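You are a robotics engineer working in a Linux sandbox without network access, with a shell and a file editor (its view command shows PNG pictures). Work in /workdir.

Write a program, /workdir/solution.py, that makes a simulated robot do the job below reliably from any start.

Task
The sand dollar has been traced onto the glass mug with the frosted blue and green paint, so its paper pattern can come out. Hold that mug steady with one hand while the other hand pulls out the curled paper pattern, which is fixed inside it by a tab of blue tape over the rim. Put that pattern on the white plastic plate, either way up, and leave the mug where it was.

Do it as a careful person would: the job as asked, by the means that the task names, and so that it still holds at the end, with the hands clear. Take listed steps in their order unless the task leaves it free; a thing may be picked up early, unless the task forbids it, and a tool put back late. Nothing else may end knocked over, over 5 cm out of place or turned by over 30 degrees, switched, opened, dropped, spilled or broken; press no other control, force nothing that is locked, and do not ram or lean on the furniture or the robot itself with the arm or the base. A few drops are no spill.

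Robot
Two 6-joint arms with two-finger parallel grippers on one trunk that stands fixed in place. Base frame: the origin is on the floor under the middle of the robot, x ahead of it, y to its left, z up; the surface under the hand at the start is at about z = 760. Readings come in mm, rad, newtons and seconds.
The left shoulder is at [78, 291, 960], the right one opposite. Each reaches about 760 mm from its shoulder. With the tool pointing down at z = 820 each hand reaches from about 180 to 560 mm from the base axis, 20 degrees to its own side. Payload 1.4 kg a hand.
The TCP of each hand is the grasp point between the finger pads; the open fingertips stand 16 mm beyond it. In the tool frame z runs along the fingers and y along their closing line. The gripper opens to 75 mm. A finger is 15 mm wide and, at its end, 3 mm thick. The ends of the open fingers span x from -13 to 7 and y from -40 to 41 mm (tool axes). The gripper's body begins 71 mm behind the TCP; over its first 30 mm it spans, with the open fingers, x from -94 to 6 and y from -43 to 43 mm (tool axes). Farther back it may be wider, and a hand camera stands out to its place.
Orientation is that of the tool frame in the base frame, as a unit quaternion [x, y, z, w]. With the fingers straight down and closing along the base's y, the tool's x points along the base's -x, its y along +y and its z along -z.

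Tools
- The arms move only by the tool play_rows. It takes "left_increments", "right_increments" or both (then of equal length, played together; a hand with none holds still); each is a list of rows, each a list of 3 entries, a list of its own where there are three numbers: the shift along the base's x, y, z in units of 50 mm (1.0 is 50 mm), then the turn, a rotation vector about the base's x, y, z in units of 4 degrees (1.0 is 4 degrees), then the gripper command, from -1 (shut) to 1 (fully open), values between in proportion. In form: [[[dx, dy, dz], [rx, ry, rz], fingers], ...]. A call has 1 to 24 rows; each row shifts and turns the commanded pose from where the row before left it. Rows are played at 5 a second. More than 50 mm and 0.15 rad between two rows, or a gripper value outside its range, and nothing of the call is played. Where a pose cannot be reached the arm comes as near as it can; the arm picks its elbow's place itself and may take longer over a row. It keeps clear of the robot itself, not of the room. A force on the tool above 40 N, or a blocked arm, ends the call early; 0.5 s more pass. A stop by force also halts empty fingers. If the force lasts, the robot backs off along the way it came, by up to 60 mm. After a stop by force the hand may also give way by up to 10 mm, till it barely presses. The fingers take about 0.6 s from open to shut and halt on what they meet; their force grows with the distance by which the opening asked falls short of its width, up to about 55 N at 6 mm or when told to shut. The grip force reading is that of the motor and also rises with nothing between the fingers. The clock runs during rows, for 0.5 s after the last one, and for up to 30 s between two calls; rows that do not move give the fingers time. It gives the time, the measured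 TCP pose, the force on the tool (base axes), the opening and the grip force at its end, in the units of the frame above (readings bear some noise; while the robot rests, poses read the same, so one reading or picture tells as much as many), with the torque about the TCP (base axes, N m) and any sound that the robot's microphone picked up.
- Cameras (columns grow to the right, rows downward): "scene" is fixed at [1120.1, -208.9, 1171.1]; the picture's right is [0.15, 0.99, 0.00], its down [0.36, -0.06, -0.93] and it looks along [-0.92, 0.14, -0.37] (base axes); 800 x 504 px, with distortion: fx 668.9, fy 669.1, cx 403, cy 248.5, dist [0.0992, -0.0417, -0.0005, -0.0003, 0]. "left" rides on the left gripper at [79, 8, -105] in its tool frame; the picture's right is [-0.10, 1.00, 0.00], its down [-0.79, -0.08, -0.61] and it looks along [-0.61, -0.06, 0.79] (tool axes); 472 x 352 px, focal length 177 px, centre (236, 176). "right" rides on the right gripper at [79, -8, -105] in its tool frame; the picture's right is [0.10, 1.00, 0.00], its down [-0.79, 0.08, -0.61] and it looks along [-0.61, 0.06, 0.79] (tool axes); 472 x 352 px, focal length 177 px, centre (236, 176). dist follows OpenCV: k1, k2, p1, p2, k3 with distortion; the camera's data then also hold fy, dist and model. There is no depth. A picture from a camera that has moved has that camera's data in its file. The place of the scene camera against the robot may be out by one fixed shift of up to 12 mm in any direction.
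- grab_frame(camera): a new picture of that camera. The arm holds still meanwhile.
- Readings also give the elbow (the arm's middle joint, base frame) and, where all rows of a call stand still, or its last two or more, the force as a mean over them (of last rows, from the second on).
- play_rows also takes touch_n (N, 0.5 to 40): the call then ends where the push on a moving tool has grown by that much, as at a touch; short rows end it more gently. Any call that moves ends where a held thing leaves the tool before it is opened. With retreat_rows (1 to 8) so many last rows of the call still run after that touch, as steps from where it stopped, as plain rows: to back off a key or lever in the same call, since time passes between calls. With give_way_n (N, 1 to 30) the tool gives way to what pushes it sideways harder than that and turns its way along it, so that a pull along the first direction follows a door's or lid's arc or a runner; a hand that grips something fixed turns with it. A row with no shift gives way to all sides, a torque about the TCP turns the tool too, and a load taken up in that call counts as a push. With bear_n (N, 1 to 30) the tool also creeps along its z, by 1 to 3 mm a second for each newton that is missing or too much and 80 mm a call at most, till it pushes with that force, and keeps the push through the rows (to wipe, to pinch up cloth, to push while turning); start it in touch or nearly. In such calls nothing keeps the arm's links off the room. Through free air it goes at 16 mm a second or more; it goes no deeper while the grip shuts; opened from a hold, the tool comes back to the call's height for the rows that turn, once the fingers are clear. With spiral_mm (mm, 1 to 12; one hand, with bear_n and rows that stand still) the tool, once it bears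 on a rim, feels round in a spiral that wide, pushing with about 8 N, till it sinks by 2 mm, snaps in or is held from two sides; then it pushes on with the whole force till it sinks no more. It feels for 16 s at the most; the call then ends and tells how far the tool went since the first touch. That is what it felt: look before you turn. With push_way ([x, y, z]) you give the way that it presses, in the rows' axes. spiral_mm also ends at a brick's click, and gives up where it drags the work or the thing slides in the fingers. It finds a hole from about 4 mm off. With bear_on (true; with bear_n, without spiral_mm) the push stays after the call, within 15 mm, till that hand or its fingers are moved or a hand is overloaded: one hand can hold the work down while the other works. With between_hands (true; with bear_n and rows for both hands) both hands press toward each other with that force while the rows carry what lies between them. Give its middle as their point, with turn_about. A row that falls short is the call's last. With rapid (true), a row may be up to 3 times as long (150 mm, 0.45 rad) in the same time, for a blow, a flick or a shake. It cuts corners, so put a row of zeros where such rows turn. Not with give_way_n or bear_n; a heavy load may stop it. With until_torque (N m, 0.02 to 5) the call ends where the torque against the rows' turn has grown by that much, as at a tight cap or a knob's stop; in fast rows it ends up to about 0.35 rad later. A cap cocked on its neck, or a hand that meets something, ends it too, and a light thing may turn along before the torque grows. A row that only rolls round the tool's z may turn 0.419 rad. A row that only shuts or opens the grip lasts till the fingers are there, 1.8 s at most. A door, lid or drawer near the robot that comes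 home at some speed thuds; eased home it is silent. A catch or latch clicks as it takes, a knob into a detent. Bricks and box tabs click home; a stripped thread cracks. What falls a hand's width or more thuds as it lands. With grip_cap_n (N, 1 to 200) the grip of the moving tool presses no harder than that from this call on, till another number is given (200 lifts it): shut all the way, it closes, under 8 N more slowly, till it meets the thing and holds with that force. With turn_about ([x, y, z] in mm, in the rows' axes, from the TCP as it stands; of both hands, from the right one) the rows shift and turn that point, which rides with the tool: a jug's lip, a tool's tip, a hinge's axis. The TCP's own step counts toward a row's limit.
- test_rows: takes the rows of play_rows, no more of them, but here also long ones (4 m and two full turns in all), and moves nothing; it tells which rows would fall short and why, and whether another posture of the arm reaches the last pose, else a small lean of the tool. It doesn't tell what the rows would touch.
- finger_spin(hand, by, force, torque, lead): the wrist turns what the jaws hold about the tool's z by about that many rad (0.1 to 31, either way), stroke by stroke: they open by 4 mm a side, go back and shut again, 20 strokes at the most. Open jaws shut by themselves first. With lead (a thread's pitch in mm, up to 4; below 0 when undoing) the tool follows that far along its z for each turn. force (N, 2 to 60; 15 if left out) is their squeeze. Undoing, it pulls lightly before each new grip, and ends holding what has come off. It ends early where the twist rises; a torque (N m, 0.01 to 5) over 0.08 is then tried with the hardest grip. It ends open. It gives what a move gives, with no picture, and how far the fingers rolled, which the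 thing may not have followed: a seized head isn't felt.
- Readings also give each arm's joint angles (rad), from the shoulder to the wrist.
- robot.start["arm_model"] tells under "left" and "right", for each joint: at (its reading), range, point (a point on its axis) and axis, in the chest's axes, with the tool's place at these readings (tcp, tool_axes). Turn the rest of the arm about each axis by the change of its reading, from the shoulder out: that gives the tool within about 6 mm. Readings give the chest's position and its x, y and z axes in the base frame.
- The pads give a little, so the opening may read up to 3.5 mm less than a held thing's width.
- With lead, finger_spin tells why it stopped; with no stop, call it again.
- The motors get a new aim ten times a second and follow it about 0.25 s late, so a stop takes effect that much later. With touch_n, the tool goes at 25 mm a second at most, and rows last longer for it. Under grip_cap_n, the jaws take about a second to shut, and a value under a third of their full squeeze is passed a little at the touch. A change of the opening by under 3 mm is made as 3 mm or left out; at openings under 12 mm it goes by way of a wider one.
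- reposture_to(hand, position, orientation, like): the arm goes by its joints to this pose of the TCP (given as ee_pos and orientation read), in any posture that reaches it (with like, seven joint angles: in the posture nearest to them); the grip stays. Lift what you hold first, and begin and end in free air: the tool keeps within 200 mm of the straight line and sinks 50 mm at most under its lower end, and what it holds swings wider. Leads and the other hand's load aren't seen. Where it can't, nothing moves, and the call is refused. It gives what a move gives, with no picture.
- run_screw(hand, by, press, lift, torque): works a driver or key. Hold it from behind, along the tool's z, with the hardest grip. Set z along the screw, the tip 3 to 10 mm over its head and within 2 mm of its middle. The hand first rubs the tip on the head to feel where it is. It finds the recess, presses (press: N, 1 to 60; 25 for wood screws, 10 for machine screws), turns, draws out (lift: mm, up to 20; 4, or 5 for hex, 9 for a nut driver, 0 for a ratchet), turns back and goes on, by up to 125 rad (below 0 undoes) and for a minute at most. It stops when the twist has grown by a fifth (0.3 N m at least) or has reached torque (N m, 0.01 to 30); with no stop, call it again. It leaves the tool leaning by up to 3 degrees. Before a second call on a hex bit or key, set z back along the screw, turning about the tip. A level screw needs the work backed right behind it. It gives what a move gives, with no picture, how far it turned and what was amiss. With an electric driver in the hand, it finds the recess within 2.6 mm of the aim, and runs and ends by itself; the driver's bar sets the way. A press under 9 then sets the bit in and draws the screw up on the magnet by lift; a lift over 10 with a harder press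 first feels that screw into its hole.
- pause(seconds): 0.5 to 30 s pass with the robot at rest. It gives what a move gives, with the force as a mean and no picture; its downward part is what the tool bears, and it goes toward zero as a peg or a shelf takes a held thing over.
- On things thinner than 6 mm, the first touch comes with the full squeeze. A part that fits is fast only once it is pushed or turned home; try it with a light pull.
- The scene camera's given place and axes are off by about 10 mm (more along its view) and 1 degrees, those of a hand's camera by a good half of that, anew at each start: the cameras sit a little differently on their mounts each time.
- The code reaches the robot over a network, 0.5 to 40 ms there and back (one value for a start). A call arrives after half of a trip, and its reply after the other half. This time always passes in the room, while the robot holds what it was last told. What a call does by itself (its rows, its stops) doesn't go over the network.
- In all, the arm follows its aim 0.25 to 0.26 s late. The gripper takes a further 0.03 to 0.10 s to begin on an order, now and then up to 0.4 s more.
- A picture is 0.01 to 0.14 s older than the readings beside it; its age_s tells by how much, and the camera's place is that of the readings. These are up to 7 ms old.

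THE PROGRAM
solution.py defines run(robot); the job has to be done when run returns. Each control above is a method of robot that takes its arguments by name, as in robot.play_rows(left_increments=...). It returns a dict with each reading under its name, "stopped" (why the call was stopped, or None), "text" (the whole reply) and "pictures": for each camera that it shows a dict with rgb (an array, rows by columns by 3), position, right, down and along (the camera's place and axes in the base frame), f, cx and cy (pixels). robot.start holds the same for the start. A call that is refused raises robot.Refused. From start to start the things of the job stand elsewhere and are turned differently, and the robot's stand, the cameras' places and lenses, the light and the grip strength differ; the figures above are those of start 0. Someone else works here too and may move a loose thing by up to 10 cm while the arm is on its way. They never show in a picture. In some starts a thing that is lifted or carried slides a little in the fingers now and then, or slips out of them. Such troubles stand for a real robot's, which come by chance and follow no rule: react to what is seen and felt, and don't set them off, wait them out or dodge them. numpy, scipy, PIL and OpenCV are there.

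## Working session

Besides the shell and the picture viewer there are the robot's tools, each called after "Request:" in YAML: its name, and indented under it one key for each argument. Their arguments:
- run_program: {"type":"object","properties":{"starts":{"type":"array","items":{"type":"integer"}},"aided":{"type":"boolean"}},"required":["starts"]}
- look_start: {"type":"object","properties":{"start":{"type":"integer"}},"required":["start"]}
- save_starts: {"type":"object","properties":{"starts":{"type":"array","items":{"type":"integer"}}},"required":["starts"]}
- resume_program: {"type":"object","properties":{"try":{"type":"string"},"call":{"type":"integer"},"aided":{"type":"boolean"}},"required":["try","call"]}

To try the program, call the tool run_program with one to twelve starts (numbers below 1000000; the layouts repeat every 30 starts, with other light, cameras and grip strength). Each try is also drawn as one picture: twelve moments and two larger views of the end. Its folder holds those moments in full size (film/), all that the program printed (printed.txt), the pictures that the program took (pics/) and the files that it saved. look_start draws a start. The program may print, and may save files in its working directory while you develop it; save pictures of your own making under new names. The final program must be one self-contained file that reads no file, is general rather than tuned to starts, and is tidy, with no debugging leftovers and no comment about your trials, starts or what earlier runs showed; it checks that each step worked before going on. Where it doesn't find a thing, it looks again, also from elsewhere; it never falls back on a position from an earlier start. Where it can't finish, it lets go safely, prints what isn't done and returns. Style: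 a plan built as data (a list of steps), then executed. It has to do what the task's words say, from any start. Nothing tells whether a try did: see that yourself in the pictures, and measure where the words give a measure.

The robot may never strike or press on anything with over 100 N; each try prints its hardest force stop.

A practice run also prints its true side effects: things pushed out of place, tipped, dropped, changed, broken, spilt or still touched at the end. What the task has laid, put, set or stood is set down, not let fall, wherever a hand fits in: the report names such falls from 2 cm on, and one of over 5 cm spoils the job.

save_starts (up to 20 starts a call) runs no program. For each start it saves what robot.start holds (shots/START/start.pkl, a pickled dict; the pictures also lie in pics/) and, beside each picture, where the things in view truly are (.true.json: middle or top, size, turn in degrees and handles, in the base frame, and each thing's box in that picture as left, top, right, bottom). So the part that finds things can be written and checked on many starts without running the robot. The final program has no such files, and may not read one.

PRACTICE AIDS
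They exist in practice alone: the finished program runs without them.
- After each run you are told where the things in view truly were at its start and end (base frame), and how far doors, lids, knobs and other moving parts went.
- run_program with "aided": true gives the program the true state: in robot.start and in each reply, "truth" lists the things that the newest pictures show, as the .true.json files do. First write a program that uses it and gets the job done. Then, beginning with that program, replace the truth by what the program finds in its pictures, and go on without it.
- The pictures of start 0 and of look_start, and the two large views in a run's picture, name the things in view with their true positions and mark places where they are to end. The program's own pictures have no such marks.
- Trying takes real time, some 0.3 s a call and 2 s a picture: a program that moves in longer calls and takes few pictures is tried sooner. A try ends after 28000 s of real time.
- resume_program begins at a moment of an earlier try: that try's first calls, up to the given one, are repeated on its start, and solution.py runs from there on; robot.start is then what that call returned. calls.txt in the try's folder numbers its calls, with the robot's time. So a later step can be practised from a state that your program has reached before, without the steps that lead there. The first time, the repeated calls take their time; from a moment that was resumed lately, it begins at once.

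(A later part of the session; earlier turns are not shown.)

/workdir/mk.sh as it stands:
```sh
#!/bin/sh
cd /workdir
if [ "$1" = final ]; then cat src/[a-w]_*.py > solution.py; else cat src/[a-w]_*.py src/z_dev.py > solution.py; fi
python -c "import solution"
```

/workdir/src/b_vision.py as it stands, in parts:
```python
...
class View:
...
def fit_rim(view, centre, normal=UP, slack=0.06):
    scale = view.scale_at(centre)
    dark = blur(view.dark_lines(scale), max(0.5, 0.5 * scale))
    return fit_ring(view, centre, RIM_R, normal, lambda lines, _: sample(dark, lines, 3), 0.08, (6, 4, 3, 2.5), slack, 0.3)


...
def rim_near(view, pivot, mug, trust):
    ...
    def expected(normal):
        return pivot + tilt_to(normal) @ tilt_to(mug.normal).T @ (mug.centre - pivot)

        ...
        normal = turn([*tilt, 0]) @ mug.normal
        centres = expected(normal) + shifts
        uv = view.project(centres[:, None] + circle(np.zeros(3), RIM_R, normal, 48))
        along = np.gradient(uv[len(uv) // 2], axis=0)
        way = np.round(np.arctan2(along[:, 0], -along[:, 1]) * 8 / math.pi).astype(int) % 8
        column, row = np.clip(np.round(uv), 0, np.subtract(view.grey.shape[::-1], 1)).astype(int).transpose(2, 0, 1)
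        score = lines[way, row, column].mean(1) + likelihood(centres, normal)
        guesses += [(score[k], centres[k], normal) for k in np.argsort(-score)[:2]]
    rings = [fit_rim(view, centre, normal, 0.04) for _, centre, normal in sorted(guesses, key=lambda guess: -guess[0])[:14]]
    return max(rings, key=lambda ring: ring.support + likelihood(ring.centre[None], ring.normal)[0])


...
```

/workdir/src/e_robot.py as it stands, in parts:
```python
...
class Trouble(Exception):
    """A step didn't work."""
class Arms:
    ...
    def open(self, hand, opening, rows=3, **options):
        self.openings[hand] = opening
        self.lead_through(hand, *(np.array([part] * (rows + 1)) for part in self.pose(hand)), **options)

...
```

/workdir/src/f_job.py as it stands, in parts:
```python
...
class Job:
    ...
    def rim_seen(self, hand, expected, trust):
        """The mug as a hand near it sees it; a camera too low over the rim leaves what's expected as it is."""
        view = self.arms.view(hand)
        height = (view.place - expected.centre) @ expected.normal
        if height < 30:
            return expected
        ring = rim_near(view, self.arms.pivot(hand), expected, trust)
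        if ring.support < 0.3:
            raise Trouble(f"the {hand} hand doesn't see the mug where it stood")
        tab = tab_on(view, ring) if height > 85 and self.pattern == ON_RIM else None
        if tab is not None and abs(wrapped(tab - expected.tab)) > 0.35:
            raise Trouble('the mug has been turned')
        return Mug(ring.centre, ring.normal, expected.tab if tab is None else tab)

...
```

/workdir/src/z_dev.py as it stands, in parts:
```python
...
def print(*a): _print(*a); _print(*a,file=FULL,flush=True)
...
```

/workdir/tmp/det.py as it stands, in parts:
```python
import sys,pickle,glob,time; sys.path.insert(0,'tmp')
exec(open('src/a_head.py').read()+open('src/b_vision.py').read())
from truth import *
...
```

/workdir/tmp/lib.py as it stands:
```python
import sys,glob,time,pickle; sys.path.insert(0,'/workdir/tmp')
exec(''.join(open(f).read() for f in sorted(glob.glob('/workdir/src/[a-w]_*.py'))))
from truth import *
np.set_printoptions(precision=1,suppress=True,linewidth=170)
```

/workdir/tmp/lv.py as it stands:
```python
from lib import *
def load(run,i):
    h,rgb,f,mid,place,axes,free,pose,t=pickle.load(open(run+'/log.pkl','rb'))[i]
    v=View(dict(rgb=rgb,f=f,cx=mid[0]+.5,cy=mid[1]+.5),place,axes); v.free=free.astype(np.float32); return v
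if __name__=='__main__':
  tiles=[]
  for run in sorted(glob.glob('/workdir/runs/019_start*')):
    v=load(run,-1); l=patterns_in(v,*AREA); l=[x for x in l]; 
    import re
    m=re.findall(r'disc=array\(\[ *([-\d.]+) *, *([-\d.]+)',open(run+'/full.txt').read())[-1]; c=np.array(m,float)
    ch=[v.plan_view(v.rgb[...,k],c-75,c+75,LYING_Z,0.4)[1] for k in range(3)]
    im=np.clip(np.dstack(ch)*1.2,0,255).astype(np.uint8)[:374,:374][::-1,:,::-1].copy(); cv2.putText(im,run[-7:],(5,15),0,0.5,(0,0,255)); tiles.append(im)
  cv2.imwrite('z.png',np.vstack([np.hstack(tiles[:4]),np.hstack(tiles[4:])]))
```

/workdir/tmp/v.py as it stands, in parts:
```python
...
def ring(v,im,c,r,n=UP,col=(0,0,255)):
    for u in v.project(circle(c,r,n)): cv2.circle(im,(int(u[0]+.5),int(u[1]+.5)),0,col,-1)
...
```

View /workdir/z.png

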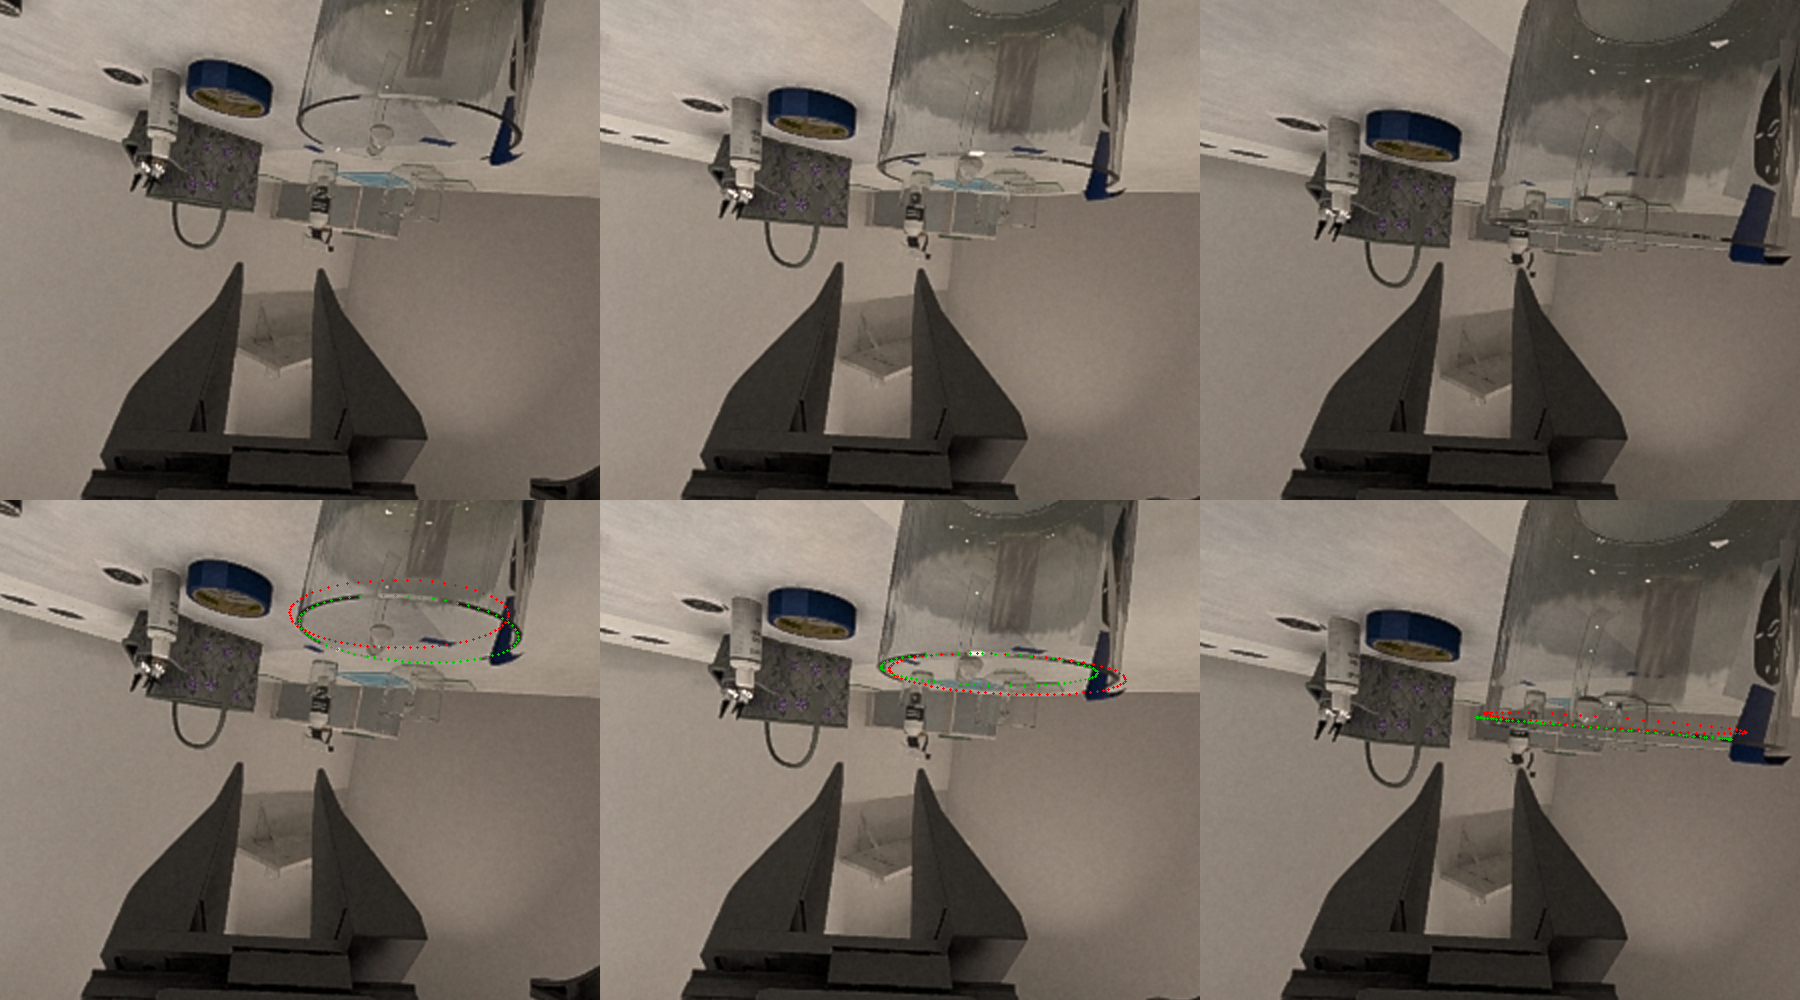

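```bash
cd /workdir && cat > tmp/jumps.py <<'EOF'
import glob,re,numpy as np
rows=[]
for run in sorted(sum((glob.glob('/workdir/runs/%s_start*'%p) for p in ('030','031','032','042','044','045','055','068')),[])):
    try: txt=open(run+'/full.txt').read()
    except: continue
    last=-9
    for m in re.finditer(r'rim #(\d+) \[([^\]]+)\] \[([^\]]+)\] sup ([\d.]+) h (-?\d+)',txt):
        i=int(m[1]); d=np.array(m[2].split(),float); n=np.array(m[3].split(),float)
        if i==last+1: rows.append((int(m[5]),np.linalg.norm(d),np.linalg.norm(n-pn),float(m[4]),run[-13:],i,d))
        last=i; pn=n
for lo,hi in ((0,33),(33,40),(40,50),(50,65),(65,90),(90,300)):
    x=np.array([r[1] for r in rows if lo<=r[0]<hi]); print(lo,hi,len(x),np.percentile(x,[50,80,95,100]).round(1))
for r in sorted(rows,key=lambda r:-r[1])[:16]: print(r)
EOF
python tmp/jumps.py
```

```text
0 33 27 [ 4.1  5.6 12.9 15.9]
33 40 23 [ 4.6  6.4  8.9 11.1]
40 50 27 [ 1.6  3.5  5.3 11. ]
50 65 46 [ 2.4  3.5  8.6 11.9]
65 90 75 [ 1.3  2.4 27.7 30.2]
90 300 189 [ 2.   3.4 13.6 26.3]
(84, np.float64(30.222673607740266), np.float64(9.761659694949419), 0.62, '042_start3003', 10, array([-2.9,  8. , 29. ]))
(85, np.float64(28.65937891860185), np.float64(7.2180329730474355), 0.57, '044_start6013', 12, array([-4.4, -2.6, 28.2]))
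(86, np.float64(28.317662332897463), np.float64(6.762396025078685), 0.59, 's/032_start13', 9, array([-5.3, -4.8, 27.4]))
(85, np.float64(27.815463325280056), np.float64(7.981227975693966), 0.59, '031_start5233', 11, array([-2.5,  0.4, 27.7]))
(78, np.float64(27.638560020377327), np.float64(7.366138744281159), 0.56, '045_start7033', 12, array([-3.2, -1.7, 27.4]))
(90, np.float64(26.310834270315336), np.float64(6.389053137985315), 0.54, '042_start4123', 12, array([-2.4, -5.1, 25.7]))
(95, np.float64(23.1196885792175), np.float64(6.381222453417528), 0.59, '030_start4123', 12, array([ 5.4, -9. , 20.6]))
(95, np.float64(22.572992712531498), np.float64(6.212889826803628), 0.6, '031_start4123', 12, array([ 5.3, -8.8, 20.1]))
(99, np.float64(20.8290662296705), np.float64(0.921954445729289), 0.57, '031_start5240', 16, array([-1.8, 11.9, 17. ]))
(100, np.float64(19.591069393986636), np.float64(1.4317821063276353), 0.54, '045_start7040', 16, array([-4.4, 10.1, 16.2]))
(28, np.float64(15.913830462839549), np.float64(2.3194827009486403), 0.53, '068_start8037', 10, array([12.5,  8.6, -4.8]))
(201, np.float64(15.7851195750935), np.float64(1.5620499351813308), 0.71, '044_start6044', 11, array([ 4.2, 14.3,  5.2]))
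(99, np.float64(14.683323874382122), np.float64(2.2847319317591728), 0.53, '045_start7037', 14, array([-0.2, 11.6,  9. ]))
(178, np.float64(14.210559454152394), np.float64(9.588013350011565), 0.78, '044_start6053', 9, array([-11.2,   3.3,  -8.1]))
(197, np.float64(13.94166417613048), np.float64(0.9433981132056605), 0.69, '030_start4124', 10, array([ 4.3, 12.2,  5.2]))
(101, np.float64(13.584550047756458), np.float64(5.5901699437494745), 0.61, '030_start4110', 10, array([ 2.7,  7.5, 11. ]))
```

```bash
cd /workdir && cat >> tmp/jumps.py <<'EOF'
print()
for r in sorted((r for r in rows if r[0]<48),key=lambda r:r[0]): print(r[0],'%.1f tilt %.1f sup %.2f'%r[1:4],*r[4:])
EOF
python tmp/jumps.py | tail -75
```

```text
(99, np.float64(14.683323874382122), np.float64(2.2847319317591728), 0.53, '045_start7037', 14, array([-0.2, 11.6,  9. ]))
(178, np.float64(14.210559454152394), np.float64(9.588013350011565), 0.78, '044_start6053', 9, array([-11.2,   3.3,  -8.1]))
(197, np.float64(13.94166417613048), np.float64(0.9433981132056605), 0.69, '030_start4124', 10, array([ 4.3, 12.2,  5.2]))
(101, np.float64(13.584550047756458), np.float64(5.5901699437494745), 0.61, '030_start4110', 10, array([ 2.7,  7.5, 11. ]))

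27 4.1 tilt 2.4 sup 0.52 044_start6007 9 [ 3.6 -0.4 -2. ]
27 4.7 tilt 0.7 sup 0.42 068_start8035 8 [-3.6 -2.4  1.8]
28 4.6 tilt 1.8 sup 0.57 044_start4137 7 [ 3.9 -2.1 -1.3]
28 12.2 tilt 2.2 sup 0.42 045_start7045 9 [ 3.3 11.4 -3. ]
28 15.9 tilt 2.3 sup 0.53 068_start8037 10 [12.5  8.6 -4.8]
29 3.9 tilt 2.1 sup 0.50 030_start4123 14 [-2.6  1.8 -2.3]
29 3.7 tilt 1.0 sup 0.52 031_start5233 13 [-3.2  0.9 -1.7]
29 0.9 tilt 1.0 sup 0.43 055_start7060 7 [-0.8 -0.2  0.4]
30 5.9 tilt 0.1 sup 0.50 031_start5223 8 [-4.1 -3.3  2.6]
31 5.6 tilt 1.7 sup 0.38 030_start4135 12 [-4.7  2.2 -2.2]
31 7.6 tilt 1.4 sup 0.54 030_start4137 7 [ 7.2  1.7 -1.6]
31 5.0 tilt 0.3 sup 0.58 045_start7023 8 [-4.  -2.3  1.9]
31 2.3 tilt 1.2 sup 0.55 045_start7032 15 [ 2.2  0.5 -0.1]
31 1.4 tilt 0.3 sup 0.53 055_start7050 13 [-0.8 -0.1 -1.2]
32 5.4 tilt 0.4 sup 0.55 030_start4113 9 [-4.5 -1.7  2.4]
32 2.7 tilt 1.3 sup 0.53 030_start4117 8 [ 2.3 -1.  -1.1]
32 4.9 tilt 1.7 sup 0.39 031_start4135 12 [-4.   1.7 -2.3]
32 3.1 tilt 1.4 sup 0.53 ns/032_start7 8 [ 2.6 -0.8 -1.5]
32 2.5 tilt 0.6 sup 0.55 042_start4119 8 [-2.5 -0.3 -0.3]
32 13.3 tilt 1.4 sup 0.60 042_start4137 7 [11.4  6.  -3.1]
32 5.0 tilt 1.4 sup 0.55 042_start5247 7 [ 3.4 -3.6 -0.7]
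32 4.4 tilt 1.7 sup 0.55 044_start6013 14 [ 0.7 -2.3 -3.7]
32 2.6 tilt 0.3 sup 0.54 044_start6025 13 [-1.9  0.6 -1.6]
32 0.5 tilt 1.4 sup 0.49 045_start7030 8 [ 0.4  0.1 -0.2]
32 2.7 tilt 0.1 sup 0.47 055_start7063 12 [-1.5  1.9 -1.2]
32 2.5 tilt 0.3 sup 0.46 055_start7093 14 [-2.3 -0.4 -0.9]
32 3.4 tilt 0.4 sup 0.58 068_start8023 15 [-2.2  2.1 -1.6]
33 7.3 tilt 1.1 sup 0.42 030_start4135 8 [-5.4 -4.4  2.2]
33 6.3 tilt 0.8 sup 0.40 031_start4135 8 [-4.8 -3.8  1.6]
33 11.1 tilt 3.0 sup 0.42 031_start5247 7 [ 9.3  2.9 -5.3]
33 7.2 tilt 1.0 sup 0.42 042_start4135 8 [-5.5 -4.2  2.1]
33 2.4 tilt 0.7 sup 0.41 042_start4135 12 [-1.   0.3 -2.2]
33 5.2 tilt 0.7 sup 0.54 044_start3003 12 [-1.6  4.9 -0.5]
33 4.8 tilt 0.5 sup 0.42 044_start6025 9 [-3.8 -1.2  2.6]
34 5.8 tilt 0.2 sup 0.57 031_start3003 8 [-4.4 -2.9  2.5]
34 6.4 tilt 1.2 sup 0.57 s/032_start13 11 [ 4.8  0.7 -4.2]
34 3.4 tilt 0.1 sup 0.53 042_start3003 12 [-2.  -1.  -2.5]
34 5.0 tilt 0.9 sup 0.53 044_start5247 7 [ 3.8 -3.2 -0.3]
35 9.0 tilt 2.2 sup 0.41 042_start3003 9 [-1.4  8.9  0.7]
35 2.7 tilt 0.2 sup 0.50 042_start4123 14 [-1.4  1.8 -1.4]
36 4.2 tilt 0.5 sup 0.42 042_start3025 10 [-2.8  0.5  3.1]
36 2.5 tilt 1.0 sup 0.55 ns/042_start7 8 [ 2.2 -0.9 -0.9]
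36 3.1 tilt 0.7 sup 0.47 045_start7027 8 [ 2.9 -1.   0.2]
36 4.7 tilt 1.0 sup 0.43 045_start7047 7 [ 3.7 -2.9 -0.4]
36 2.7 tilt 1.4 sup 0.60 068_start8017 8 [ 1.6 -2.2 -0.4]
37 4.3 tilt 0.6 sup 0.45 s/032_start27 7 [ 3.5 -2.5 -0.3]
37 0.9 tilt 0.2 sup 0.50 044_start6049 9 [ 0.1 -0.8  0.4]
38 2.9 tilt 1.0 sup 0.36 030_start4113 13 [-2.5 -0.3 -1.4]
38 2.0 tilt 0.4 sup 0.41 045_start7037 16 [-1.   0.2  1.7]
39 4.6 tilt 0.2 sup 0.57 055_start7053 8 [-3.9 -2.4  0.6]
40 2.2 tilt 0.1 sup 0.50 s/032_start10 7 [-2.   1.   0.1]
40 5.4 tilt 0.2 sup 0.54 ns/032_start3 8 [-4.5 -1.7  2.4]
40 2.5 tilt 0.5 sup 0.41 ns/032_start3 12 [-2.3 -1.  -0.3]
40 5.2 tilt 0.1 sup 0.51 068_start8013 7 [-4.5 -0.6  2.6]
41 11.0 tilt 0.8 sup 0.49 031_start4123 14 [10.1 -1.9 -3.8]
41 3.7 tilt 0.1 sup 0.60 055_start7083 10 [-3.6  0.2  0.6]
42 1.3 tilt 0.2 sup 0.49 055_start7050 30 [-1.1 -0.4  0.6]
42 5.1 tilt 0.2 sup 0.51 055_start7051 9 [-2.2 -4.6 -0.7]
43 1.1 tilt 0.2 sup 0.50 030_start4110 12 [-1.  -0.2  0.3]
43 0.8 tilt 0.0 sup 0.48 ns/032_start0 11 [-0.7  0.1 -0.4]
44 1.4 tilt 0.2 sup 0.46 042_start4118 12 [ 0.7 -1.   0.6]
44 1.3 tilt 0.2 sup 0.52 044_start6030 12 [-1.3 -0.1  0.1]
45 0.7 tilt 0.3 sup 0.53 031_start5240 18 [-0.4 -0.5  0.3]
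45 0.6 tilt 0.1 sup 0.45 032_start4125 16 [-0.1 -0.5 -0.4]
45 1.6 tilt 1.1 sup 0.51 044_start6038 14 [-0.9 -0.9 -1. ]
46 0.9 tilt 0.2 sup 0.45 030_start4125 16 [-0.5 -0.3 -0.7]
46 0.8 tilt 0.0 sup 0.44 031_start4125 16 [-0.3 -0.2 -0.7]
46 0.4 tilt 0.1 sup 0.47 042_start4125 16 [-0.1 -0.1 -0.4]
46 2.8 tilt 0.1 sup 0.55 055_start7057 8 [ 2.1 -1.8 -0.2]
47 2.8 tilt 1.1 sup 0.38 031_start5223 12 [-1.5 -0.9 -2.2]
```

```bash
cd /workdir && python - <<'EOF'
p='src/b_vision.py'; s=open(p).read()
s=s.replace('''    rings = [fit_rim(view, centre, normal, 0.04) for _, centre, normal in sorted(guesses, key=lambda guess: -guess[0])[:14]]
''','''    guesses = sorted(guesses, key=lambda guess: -guess[0])[:14] + [(0, mug.centre, mug.normal)]
    rings = [fit_rim(view, centre, normal, 0.04) for _, centre, normal in guesses]
''')
open(p,'w').write(s)
p='src/f_job.py'; s=open(p).read()
s=s.replace('''        if height < 30:
''','''        if height < (43 if trust else 30):
''')
open(p,'w').write(s)
EOF
./mk.sh
```

```text
(no output)
```

Request:
run_program:
  starts: [8067,8097,8043,8073,8065,8095,8053,8083,8047,8050,8041,8057]

```text
start 8067: the program ran to its end; ended at 110 s after 64 calls; force stops 0; side effects: none; picture: runs/069_start8067/film.png
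truly, at the start (base frame, mm): painted glass mug middle [506.0, 240.0, 807.0], turned -128.0 degrees; taped pattern middle [452.0, 237.0, 822.0], turned -128.0 degrees; plastic plate middle [455.0, -120.0, 769.0], turned -16.0 degrees
truly, at the end (base frame, mm): painted glass mug middle [503.0, 242.0, 807.0], turned -126.0 degrees; taped pattern middle [447.0, -127.0, 769.0], turned 100.0 degrees; plastic plate middle [455.0, -120.0, 769.0], turned -16.0 degrees; stirring stick middle [620.0, -500.0, 761.0], turned -84.0 degrees
truly, parts that move: grey bottle flip lid turns from 0 (shut) to 150 (open) degrees: -0 at the start, -0 to -0 on the way, -0 at the end
roles left 8.6 (5, 0) (171, 62) 0.0 
Done.

start 8097: the program ran to its end; ended at 108 s after 63 calls; force stops 0; side effects: none; picture: runs/069_start8097/film.png
truly, at the start (base frame, mm): painted glass mug middle [506.0, 240.0, 807.0], turned -128.0 degrees; taped pattern middle [452.0, 237.0, 822.0], turned -128.0 degrees; plastic plate middle [455.0, -120.0, 769.0], turned -16.0 degrees
truly, at the end (base frame, mm): painted glass mug middle [510.0, 246.0, 807.0], turned -136.0 degrees; taped pattern middle [448.0, -132.0, 769.0], turned 106.0 degrees; plastic plate middle [455.0, -120.0, 769.0], turned -16.0 degrees; stirring stick middle [620.0, -500.0, 761.0], turned -84.0 degrees
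truly, parts that move: grey bottle flip lid turns from 0 (shut) to 150 (open) degrees: -0 at the start, -0 to -0 on the way, -0 at the end
roles left 8.5 (5, 0) (171, 62) 0.0 
Done.

start 8043: the program ran to its end; ended at 105 s after 63 calls; force stops 0; side effects: none; picture: runs/069_start8043/film.png
truly, at the start (base frame, mm): painted glass mug middle [414.0, 130.0, 807.0], turned -35.0 degrees; taped pattern middle [420.0, 77.0, 822.0], turned -35.0 degrees; plastic plate middle [460.0, -245.0, 769.0], turned -54.0 degrees; mixing cup middle [670.0, -385.0, 780.0], turned -90.0 degrees
truly, at the end (base frame, mm): painted glass mug middle [419.0, 125.0, 807.0], turned -30.0 degrees; taped pattern middle [459.0, -243.0, 774.0], turned -15.0 degrees; plastic plate middle [460.0, -245.0, 769.0], turned -54.0 degrees; stirring stick middle [620.0, -500.0, 761.0], turned -84.0 degrees
truly, parts that move: grey bottle flip lid turns from 0 (shut) to 150 (open) degrees: -0 at the start, -0 to -0 on the way, -0 at the end
roles right 9.7 (354, 42) (142, 58) 0.0 
Done.

start 8073: the program ran to its end; ended at 108 s after 65 calls; force stops 0; side effects: none; picture: runs/069_start8073/film.png
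truly, at the start (base frame, mm): painted glass mug middle [414.0, 130.0, 807.0], turned -35.0 degrees; taped pattern middle [420.0, 77.0, 822.0], turned -35.0 degrees; plastic plate middle [460.0, -245.0, 769.0], turned -54.0 degrees; blank glass mug middle [663.0, 681.0, 807.0], turned 70.0 degrees; mixing cup middle [670.0, -385.0, 780.0], turned -90.0 degrees
truly, at the end (base frame, mm): painted glass mug middle [426.0, 127.0, 807.0], turned -30.0 degrees; taped pattern middle [450.0, -248.0, 774.0], turned -8.0 degrees; plastic plate middle [460.0, -245.0, 769.0], turned -54.0 degrees; stirring stick middle [620.0, -500.0, 761.0], turned -84.0 degrees
truly, parts that move: grey bottle flip lid turns from 0 (shut) to 150 (open) degrees: -0 at the start, -0 to -0 on the way, -0 at the end
roles right 9.8 (354, 42) (139, 62) 0.0 
Done.

start 8065: the program ran to its end; ended at 113 s after 67 calls; force stops 0; side effects: none; picture: runs/069_start8065/film.png
truly, at the start (base frame, mm): painted glass mug middle [520.0, 215.0, 807.0], turned -75.0 degrees; taped pattern middle [490.0, 170.0, 822.0], turned -75.0 degrees; plastic plate middle [428.0, -200.0, 769.0], turned -59.0 degrees
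truly, at the end (base frame, mm): painted glass mug middle [530.0, 213.0, 807.0], turned -77.0 degrees; taped pattern middle [431.0, -196.0, 774.0], turned -75.0 degrees; plastic plate middle [428.0, -200.0, 769.0], turned -59.0 degrees; stirring stick middle [620.0, -500.0, 761.0], turned -84.0 degrees
truly, parts that move: grey bottle flip lid turns from 0 (shut) to 150 (open) degrees: -0 at the start, -0 to -0 on the way, -0 at the end; white bottle flip lid turns from 0 (shut) to 150 (open) degrees: -0 at the start, -0 to -0 on the way, -0 at the end
roles left 17.0 (355, 54) (126, 62) -52.0 
Done.

start 8095: the program ran to its end; ended at 115 s after 66 calls; force stops 0; side effects: none; picture: runs/069_start8095/film.png
truly, at the start (base frame, mm): painted glass mug middle [520.0, 215.0, 807.0], turned -75.0 degrees; taped pattern middle [490.0, 170.0, 822.0], turned -75.0 degrees; plastic plate middle [428.0, -200.0, 769.0], turned -59.0 degrees; blank glass mug middle [663.0, 681.0, 807.0], turned 70.0 degrees
truly, at the end (base frame, mm): painted glass mug middle [529.0, 214.0, 807.0], turned -79.0 degrees; taped pattern middle [418.0, -197.0, 774.0], turned -68.0 degrees; plastic plate middle [428.0, -200.0, 769.0], turned -59.0 degrees; stirring stick middle [620.0, -500.0, 761.0], turned -84.0 degrees
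truly, parts that move: grey bottle flip lid turns from 0 (shut) to 150 (open) degrees: -0 at the start, -0 to -0 on the way, -0 at the end
roles left 16.9 (355, 54) (126, 62) -52.0 
Done.

start 8053: the program ran to its end; ended at 120 s after 70 calls; force stops 0; side effects: none; picture: runs/069_start8053/film.png
truly, at the start (base frame, mm): painted glass mug middle [451.0, 105.0, 807.0], turned -64.0 degrees; taped pattern middle [431.0, 56.0, 822.0], turned -64.0 degrees; plastic plate middle [545.0, -208.0, 769.0], turned -93.0 degrees; blank glass mug middle [713.0, 681.0, 807.0], turned 70.0 degrees
truly, at the end (base frame, mm): painted glass mug middle [452.0, 108.0, 807.0], turned -66.0 degrees; taped pattern middle [542.0, -193.0, 774.0], turned -80.0 degrees; plastic plate middle [545.0, -208.0, 769.0], turned -93.0 degrees
roles left 11.1 (355, 54) (119, 38) -52.0 
Done.

start 8083: the program ran to its end; ended at 121 s after 68 calls; force stops 0; side effects: none; picture: runs/069_start8083/film.png
truly, at the start (base frame, mm): painted glass mug middle [451.0, 105.0, 807.0], turned -64.0 degrees; taped pattern middle [431.0, 56.0, 822.0], turned -64.0 degrees; plastic plate middle [545.0, -208.0, 769.0], turned -93.0 degrees
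truly, at the end (base frame, mm): painted glass mug middle [450.0, 105.0, 807.0], turned -63.0 degrees; taped pattern middle [543.0, -197.0, 774.0], turned -76.0 degrees; plastic plate middle [545.0, -208.0, 769.0], turned -93.0 degrees
roles left 11.1 (355, 54) (119, 38) -52.0 
Done.

start 8047: the program ran to its end; ended at 112 s after 67 calls; force stops 0; side effects: none; picture: runs/069_start8047/film.png
truly, at the start (base frame, mm): painted glass mug middle [416.0, 249.0, 807.0], turned 151.0 degrees; taped pattern middle [404.0, 301.0, 822.0], turned 151.0 degrees; plastic plate middle [355.0, -153.0, 769.0], turned 24.0 degrees
truly, at the end (base frame, mm): painted glass mug middle [418.0, 250.0, 807.0], turned 148.0 degrees; taped pattern middle [348.0, -137.0, 774.0], turned -164.0 degrees; plastic plate middle [357.0, -156.0, 769.0], turned 24.0 degrees; stirring stick middle [570.0, -450.0, 761.0], turned -84.0 degrees; mixing cup middle [620.0, -335.0, 780.0], turned -90.0 degrees
roles left 7.7 (6, 18) (213, 58) 0.0 
Done.

start 8050: the program ran to its end; ended at 116 s after 65 calls; force stops 0; side effects: none; picture: runs/069_start8050/film.png
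truly, at the start (base frame, mm): painted glass mug middle [452.0, 266.0, 807.0], turned 48.0 degrees; taped pattern middle [506.0, 265.0, 822.0], turned 48.0 degrees; plastic plate middle [476.0, -61.0, 769.0], turned -162.0 degrees; masking tape roll middle [741.0, 309.0, 772.0], turned -65.0 degrees
truly, at the end (base frame, mm): painted glass mug middle [453.0, 267.0, 807.0], turned 49.0 degrees; taped pattern middle [467.0, -59.0, 774.0], turned -69.0 degrees; plastic plate middle [476.0, -61.0, 769.0], turned -162.0 degrees; stirring stick middle [620.0, -500.0, 761.0], turned -84.0 degrees
roles left 10.8 (354, 18) (181, 66) 0.0 
Done.

start 8041: the program ran to its end; ended at 110 s after 64 calls; force stops 0; side effects: none; picture: runs/069_start8041/film.png
truly, at the start (base frame, mm): painted glass mug middle [472.0, 133.0, 807.0], turned -12.0 degrees; taped pattern middle [499.0, 87.0, 822.0], turned -12.0 degrees; plastic plate middle [432.0, -132.0, 769.0], turned -140.0 degrees
truly, at the end (base frame, mm): painted glass mug middle [478.0, 133.0, 807.0], turned -8.0 degrees; taped pattern middle [423.0, -134.0, 774.0], turned 5.0 degrees; plastic plate middle [432.0, -132.0, 769.0], turned -140.0 degrees; stirring stick middle [620.0, -500.0, 761.0], turned -84.0 degrees
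roles right 8.7 (354, 42) (157, 58) 0.0 
Done.

start 8057: the program ran to its end; ended at 192 s after 109 calls; force stops 0; side effects: none; picture: runs/069_start8057/film.png
truly, at the start (base frame, mm): painted glass mug middle [519.0, 291.0, 807.0], turned -75.0 degrees; taped pattern middle [489.0, 246.0, 822.0], turned -75.0 degrees; plastic plate middle [441.0, -18.0, 769.0], turned -160.0 degrees; masking tape roll middle [741.0, 359.0, 772.0], turned -65.0 degrees; primer cap middle [808.0, 321.0, 841.0], turned -6.0 degrees
truly, at the end (base frame, mm): painted glass mug middle [517.0, 290.0, 807.0], turned -74.0 degrees; taped pattern middle [436.0, -24.0, 769.0], turned 173.0 degrees; plastic plate middle [441.0, -18.0, 769.0], turned -160.0 degrees; stirring stick middle [620.0, -450.0, 761.0], turned -84.0 degrees
truly, parts that move: grey bottle flip lid turns from 0 (shut) to 150 (open) degrees: -0 at the start, -0 to -0 on the way, -0 at the end
roles right 5.5 (6, 48) (178, -6) 0.0 fetched
Done.
```

```bash
cd /workdir && python tmp/shuts.py 069; python tmp/drag.py 069; sed -n 14,50p runs/069_start8073/full.txt | cut -c1-170;  sed -n 14,50p runs/069_start8065/full.txt | cut -c1-170
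```

```text
out  -5.1 dz -0.6 holder  0.8 yaw  0.4 w 10.3 F  7.1 pop 0 Fz  -2.7 rise 18 w 9.9 l069_start8067
out  -4.9 dz -0.6 holder  0.8 yaw  0.4 w  9.7 F 20.7 pop 0 Fz  -2.4 rise 15 w 9.7 l069_start8097
out  -4.8 dz -0.4 holder  0.4 yaw -0.3 w 10.8 F  8.0 pop 0 Fz  -2.5 rise 13 w 9.4 l069_start8050
out  -3.6 dz  1.6 holder  0.5 yaw -0.0 w 10.4 F 21.0 pop 0 Fz  -4.0 rise 14 w 10.0 r069_start8043
out  -3.3 dz  1.4 holder  0.3 yaw  0.7 w  9.8 F 23.5 pop 1 Fz  -4.7 rise 16 w 9.4 l069_start8053
out  -3.0 dz -1.0 holder  0.1 yaw -0.1 w 10.9 F  6.7 pop 0 Fz  -2.4 rise 11 w 10.5 r069_start8041
out  -2.6 dz  1.4 holder  0.0 yaw  0.1 w 10.2 F 21.4 pop 0 Fz  -1.9 rise 19 w 9.9 l069_start8095
out  -2.3 dz  0.0 holder  0.3 yaw -0.1 w 10.8 F  4.1 pop 0 Fz  -2.7 rise 17 w 10.5 l069_start8047
out  -2.2 dz  0.3 holder  0.3 yaw  0.5 w 10.3 F 20.3 pop 1 Fz  -2.9 rise 18 w 9.8 l069_start8083
out  -2.1 dz  1.1 holder  0.2 yaw  0.0 w 11.5 F  4.9 pop 0 Fz  -4.6 rise 14 w 10.0 r069_start8073
out  -1.9 dz  1.1 holder  0.1 yaw -0.0 w 10.9 F  4.2 pop 0 Fz  -2.3 rise 19 w 9.2 l069_start8065
out  -0.8 dz  0.2 holder  0.2 yaw  0.0 w 10.0 F 23.1 pop 1 Fz  -3.2 rise  8 w 9.6 r069_start8057
-3.0535134846371723 1.2834486023088802
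069_start8041  lay 1 r lean  42 pitch 40 z 793 tcp  -27  tab-tcp   -3  mid along  -13 across    1 r  13
069_start8043  lay 3 r lean  42 pitch 38 z 801 tcp  -25  tab-tcp    3  mid along   -5 across   -4 r   6
069_start8047  lay 7 l lean  18 pitch 27 z 811 tcp  -26  tab-tcp  -21  mid along  -29 across   -1 r  29
069_start8050  lay10 l lean  18 pitch 32 z 814 tcp  -43  tab-tcp    8  mid along  -16 across   -0 r  16
069_start8053  lay13 l lean  54 pitch 33 z 825 tcp  -28  tab-tcp   -4  mid along  -18 across    1 r  18
069_start8057  lay17 r lean  48 pitch 31 z 807 tcp  -12  tab-tcp   -3  mid along   -8 across  -10 r  12
069_start8065  lay25 l lean  54 pitch 35 z 813 tcp  -10  tab-tcp   -7  mid along   -5 across   -2 r   5
069_start8067  lay27 l lean   0 pitch 35 z 802 tcp  -19  tab-tcp  -16  mid along  -15 across   -8 r  17
069_start8073  lay 3 r lean  42 pitch 39 z 803 tcp  -36  tab-tcp    5  mid along  -15 across   -3 r  15
069_start8083  lay13 l lean  54 pitch 40 z 824 tcp  -25  tab-tcp   -1  mid along  -14 across   -2 r  14
069_start8095  lay25 l lean  54 pitch 43 z 813 tcp  -26  tab-tcp    4  mid along  -11 across  -13 r  17
069_start8097  lay27 l lean   0 pitch 34 z 807 tcp  -21  tab-tcp  -12  mid along  -14 across  -13 r  19
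t17 have the mug within reach of both hands
roles right 9.8 (354, 42) (139, 62) 0.0 
t17 hold the mug
           t22 joints right 2 at [ 300.1 -462.2 1044.6] miss [-0.6  2.5 -0.3]
           t24 joints left 2 at [457.9 178.9 937.4] miss [ 1.2 -0.6 -1.4]
       rim #9 [ 2.8 15.1 16. ] [-7.   0.5] sup 0.60 h 49 0
           t29 move left [459.6 177.8 930. ] miss [-1.1 -0.9  0.3] [-0.1  0.1  0. ] q [ -2  17 217   1 -94  79] [3.4, 1.3, -0.4]
           t30 move left [469.2 162.1 906.1] miss [-0.1  0.8 -1.4] [-0.1 -0.2 -0. ] q [ -6  27 219 -14 -91  75] [-0.8, 1.9, 2.1]
           t32 move left [483.5 138.9 870.8] miss [-0.3 -0.9  1.6] [0.1 0.3 0.1] q [-13  40 217 -30 -86  68] [-7.7, 1.7, 2.8]
           ease left [-0.8  1.4 -0.6 -2.2  0.6 -0.6] [-0.1  0.1  0.5] [-7.7, 1.7, 2.8] [-0.5, 0.9, 0.0]
    t36 shut left 5.5 25.7 [482.3 138.  872.5]
t36 pull the pattern out
           t40 joints right 2 at [373.9  68.8 947.3] miss [0.2 1.5 1.4]
       rim #13 [17.5 20.   9.7] [-2.1 -2.2] sup 0.54 h 115 8
           t43 move right [403.1  74.2 924.2] miss [ 0.7 -0.4 -2.3] [-0.1  0.2  0.2] q [ 98  75 110 100 -71 120] [2.3, 4.5, 0.4]
       rim #14 [ 0.6 -1.2 -0.2] [-1.9 -2.3] sup 0.57 h 86 0
           t46 move right [413.1  71.4 895.3] miss [ 0.1 -0.7  2.5] [-0.  -0.2  0.2] q [ 96  76 117  90 -70 118] [-3.8, -2.9, 1.1]
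       rim #15 [-2.  -0.9 -0.7] [-1.1 -2.1] sup 0.53 h 60 1
           t49 move right [421.9  68.6 862.3] miss [ 0.3 -0.9 -1.4] [0.  0.2 0. ] q [ 94  82 122  80 -68 116] [-0.6, -0.2, 2.4]
           ease right [-0.5  1.6  0.4 -0.5  0.6 -0.6] [-1.5  1.4  0.5] [-0.6, -0.2, 2.4] [-0.8, -1.5, -1.2]
    t53 right [422.9  70.5 862.5] [0.4, 0.5, 0.3] 11.5 ['heard: pop']
    t53 shut right 11.5 4.9 [422.9  70.5 862.5]
           t55 move right [422.6  69.8 880.5] miss [ 1.9  2.7 -3.5] [ 0.4  0.  -0.1] q [ 94  81 117  84 -67 117] [0.4, 1.5, -1.9]
           t56 move right [422.9  71.2 893.6] miss [0.1 0.7 0.1] [ 0.5 -0.1  0.1] q [ 94  79 114  89 -67 117] [0.6, 0.2, -4.6]
           t57 move right [423.3  72.6 907.6] miss [ 0.4 -0.4 -1.2] [ 0.2 -0.1  0.1] q [ 94  79 109  94 -68 116] [-1.8, -4.7, -1.7]
           t59 move right [423.4  73.5 934.7] miss [-1.2 -0.9 -2.1] [-0.3  0.2  0.1] q [ 94  80  97 107 -68 117] [-2.4, -4.8, -2.4]
           t60 move right [422.9  72.4 962.7] miss [ 0.4 -4.2 -0.5] [-0.7  0.3 -0.5] q [ 93  82  81 121 -68 117] [-3.0, -5.9, -2.8]
    t62 shut right 9.6 24.1 [423.8  68.1 962.6]
           t64 joints right 2 at [423.3  67.3 980.4] miss [-0.2 -0.4 -1.9]
t64 let go of the mug
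           t67 move left [457.5 179.1 936.1] miss [ 0.6 -0.  -4.5] [0.2 0.4 0.2] q [ -1  17 216   5 -94  80] [0.0, -2.2, -3.3]
t67 lay the pattern on the plate
           t71 joints left 2 at [ 299.6  462.7 1047.5] miss [-1.1 -2.   2.6]
           route [ 0 80  0  0] 3 [238.6  42.8 140.8 109.8] [496.3 240.5 108.8  70.7] 0.1s
           t75 joints right 3 at [ 384.1 -268.5  914.3] miss [ 0.3 -2.3  1.4]
           t78 move right [ 431.  -277.   840.4] miss [-0.  -0.6  0.8] [-0.5 -0.2  0.1] q [-28  33 247 -36  61 100] [-2.9, -0.7, 1.7]
       fit_plate (array([ 1.4,  3.1, -1. ]), array([ 0.4, -1. ]), 'sup 0.50 h 124')
t13 hold the mug
           t17 joints left 2 at [ 301.1  465.3 1045.2] miss [0.4 0.6 0.3]
           t20 joints right 2 at [542.4 109.9 935.4] miss [-0.5 -1.4 -3.4]
       rim #8 [-1.2 21.9 15.4] [-4.7  0.1] sup 0.46 h 49 -8
           t25 move right [546.5 149.5 928.3] miss [-0.7  0.7  1.5] [ 0.1 -0.1  0.2] q [ 69  88 115   1  28 -22] [-0.1, -0.4, -0.3]
           t26 move right [557.1 163.9 904.1] miss [-0.2  0.9 -1.5] [ 0.  -0.2 -0.1] q [ 70  99 105  -1  26 -21] [-6.0, -6.4, 0.4]
           t28 move right [572.8 185.2 868.2] miss [0.6 1.2 3. ] [ 0.2 -0.6  0.2] q [ 71 118  81   3  26 -21] [-8.7, -7.7, 0.1]
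           t28 move right [572.8 185.2 868.2] miss [ 0.2 -0.7 -0.3] [ 0.1  0.3 -0.2] q [ 71 118  81   4  26 -20] [-8.2, -7.6, 1.3]
           ease right [-0.3  1.5 -1.8  1.8 -1.1  0.9] [-0.1  0.4 -0.2] [-8.2, -7.6, 1.3] [-7.7, -6.7, 0.9]
    t33 shut right 6.3 50.5 [570.9 186.  868.7]
t33 pull the pattern out
           t37 joints left 2 at [451.2 216.8 942.4] miss [-1.5  1.6 -1.9]
       rim #12 [10.  -2.8 17.2] [-4.4  2.1] sup 0.57 h 82 3
           t40 move left [464.  201.2 927.6] miss [ 0.  -0.8 -0.7] [ 0.1 -0.4 -0.3] q [  1  22 202  30 -87  91] [2.0, 1.7, 2.3]
       rim #13 [-2.1  0.6 -0.3] [-4.5  2.1] sup 0.56 h 57 5
           t44 move left [470.4 186.7 899.3] miss [-1.4  0.4 -0. ] [-0.3  0.  -0. ] q [ -2  28 207  15 -85  85] [0.0, 1.6, 2.6]
           t45 move left [480.1 169.7 867.6] miss [ 0.2  0.4 -1.1] [-0.2  0.1 -0.1] q [ -7  39 208   0 -82  80] [-0.3, 1.3, 1.6]
           ease left [-2.8  0.9  1.2 -1.   2.6 -2.3] [-0.2  1.3 -0.4] [-0.3, 1.3, 1.6] [-0.8, -0.8, -2.1]
    t50 left [482.2 171.3 867.2] [2.1, -0.2, -1.1] 10.9 ['heard: pop']
    t50 shut left 10.9 4.2 [482.2 171.3 867.2]
           t51 move left [480.8 172.  885.1] miss [2.3 0.6 0.8] [ 0.2 -0.7 -0.1] q [ -6  35 205   5 -82  81] [0.9, -0.7, -1.8]
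           t52 move left [481.7 175.5 898.1] miss [ 1.5  0.  -1.1] [ 0.3 -0.6  0.1] q [ -6  32 203  10 -82  82] [1.5, -1.1, -2.3]
           t53 move left [485.4 187.  914.1] miss [-1.5 -1.9 -0.5] [-0.   0.5 -0.1] q [ -3  31 197  23 -85  85] [1.2, -1.2, -2.9]
           t55 move left [482.9 208.6 939.2] miss [1.1 0.  0.8] [-0.4 -0.1 -0.3] q [  4  27 189  39 -89  93] [3.0, -0.9, -2.6]
           t57 move left [467.7 228.9 964.4] miss [-1.5  0.2  0.8] [-0.   0.4  0. ] q [  9  20 187  55 -91 101] [1.0, -2.1, -2.4]
    t59 shut left 9.2 21.4 [466.3 229.1 965.3]
           t60 joints left 2 at [466.2 230.1 987.8] miss [0.8 1.1 1.4]
t60 let go of the mug
           t63 move right [542.8 145.8 936.9] miss [ 0.6 -0.6 -8.1] [-0.7  0.5 -0.1] q [ 69  86 117   3  28 -21] [5.7, 5.1, -0.6]
t63 lay the pattern on the plate
           t69 joints right 2 at [ 300.4 -465.1 1048.3] miss [-0.3 -0.4  3.4]
           route [ 0 80  0  0] 3 [504.6  52.9 150.9 221.8] [212.2 202.1 113.9  68.1] 0.1s
           t74 joints left 3 at [ 401.6 -148.   911.3] miss [-0.4 -1.5 -1. ]
           t76 move left [ 391.7 -211.2  849.9] miss [-0.2 -1.8  1.6] [ 0.  -0.2 -0.4] q [-113   86  153  -18   25  134] [-1.4, 4.3, 2.3]
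       fit_plate (array([-0.6,  1.4, -4.1]), array([-0.5,  4.1]), 'sup 0.60 h 133')
           t78 move left [ 391.5 -212.9  844.8] miss [ 0.7 -1.   1.9] [-0.5 -0.1  0.5] q [-113   88  152  -19   26  132] [-0.4, 0.7, 1.7]
           t79 move left [ 391.6 -212.8  838. ] miss [ 1.4 -0.5  1.6] [-0.4  0.1  0.1] q [-113   89  152  -20   25  132] [0.5, 0.1, 2.6]
```

```bash
cd /workdir && python - <<'EOF'
p='src/f_job.py'; s=open(p).read()
s=s.replace('''        """The mug as a hand near it sees it; a camera too low over the rim leaves what's expected as it is."""''','''        """The mug as a hand near it sees it; a camera that is low over the rim may correct what's expected only a little."""''')
s=s.replace('''        if height < (43 if trust else 30):
''','''        if height < 30:
''')
s=s.replace('''            raise Trouble(f"the {hand} hand doesn't see the mug where it stood")
''','''            raise Trouble(f"the {hand} hand doesn't see the mug where it stood")
        if trust and height < 45 and np.linalg.norm(ring.centre - expected.centre) > 7.5:
            return expected
''')
open(p,'w').write(s)
EOF
./mk.sh; cat runs/045_start7033/printed.txt; ls runs/045_start7033/pics | tail -30; grep -n "slipped" -B14 -A14 runs/045_start7033/full.txt | cut -c1-170 | head -60
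```

```text
roles left 10.6 (352, 54) (119, 38) -52.0 
Couldn't pull the pattern out: stopped in row 5 (left hand): the held thing left the tool; the commanded pose is now the measured one.
Couldn't let go of the mug: stopped in row 1 (left hand): the held thing left the tool; the commanded pose is now the measured one.
Couldn't pick the fallen pattern up: the fingers can't get at the pattern.
Couldn't pick the fallen pattern up: the fingers can't get at the pattern.
Couldn't pick the fallen pattern up: the fingers can't get at the pattern.
Couldn't pick the fallen pattern up: the fingers can't get at the pattern.
Not done: the pattern is to lie on the plate.
142_right.json
142_right.png
144_right.json
144_right.png
146_left.json
146_left.png
148_left.json
148_left.png
151_left.json
151_left.png
154_right.json
154_right.png
156_right.json
156_right.png
159_left.json
159_left.png
161_left.json
161_left.png
164_right.json
164_right.png
166_right.json
166_right.png
169_left.json
169_left.png
171_left.json
171_left.png
173_left.json
173_left.png
175_left.json
175_left.png
```

View /workdir/runs/045_start7033/film.png

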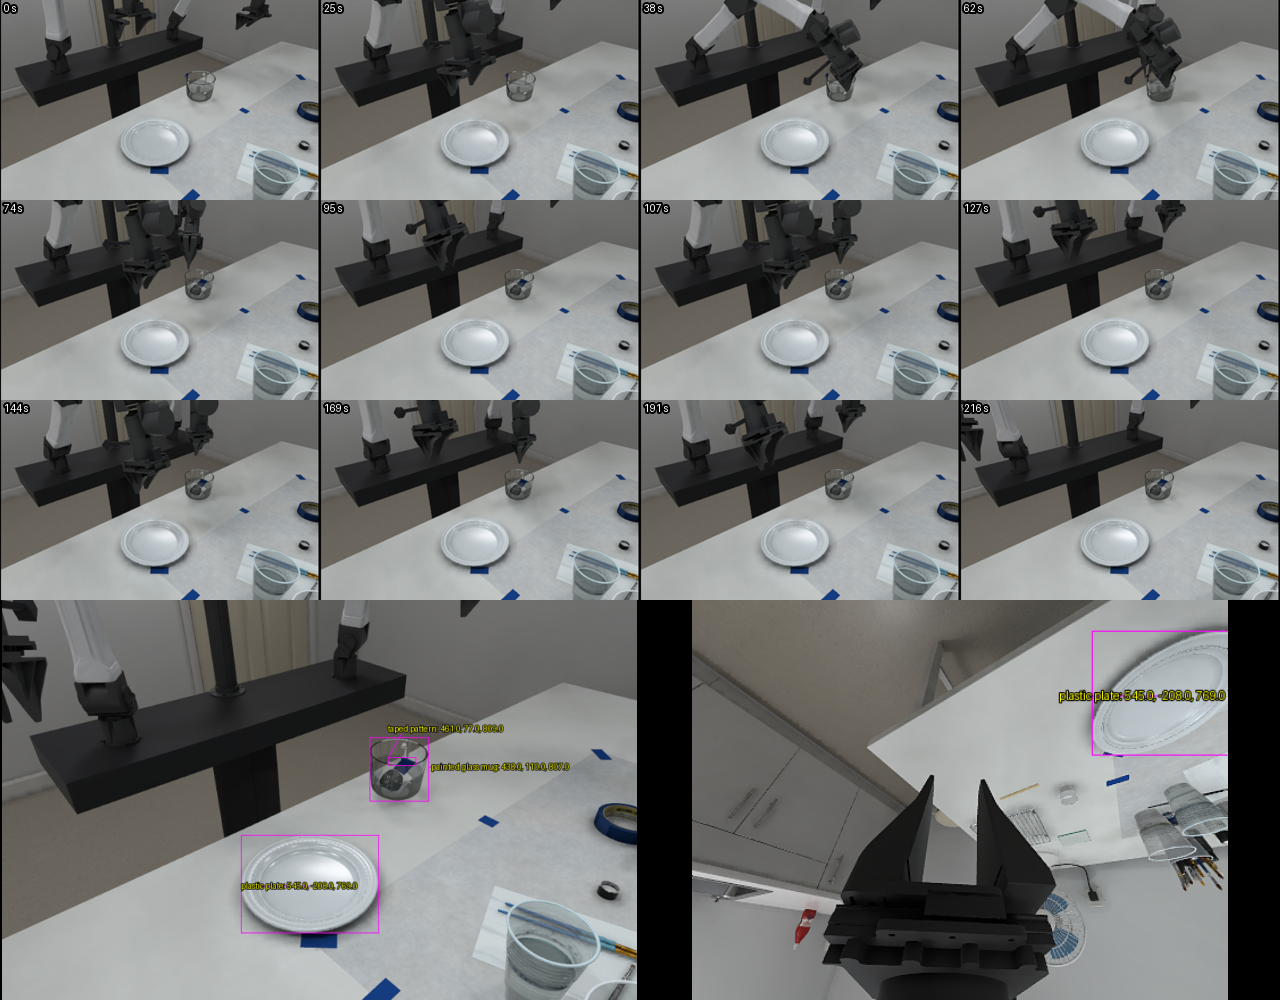

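```bash
cd /workdir && python -c "
import random
random.seed(5)
print([random.randrange(1000,33000)*30+l for l in (2,4,5,6,8,9,11,14,18,19,20,21)])
print([random.randrange(1000,33000)*30+l for l in (22,24,26,28,29,27,25,3,13,12,17,10)])"; python -m pyflakes --version
```

```text
[642332, 281104, 759185, 382446, 811688, 708729, 956471, 857234, 757338, 670969, 936680, 551061]
[58522, 856104, 487736, 792808, 957359, 274827, 667975, 80973, 915613, 184182, 141287, 395470]
python3.13: No module named pyflakes
```

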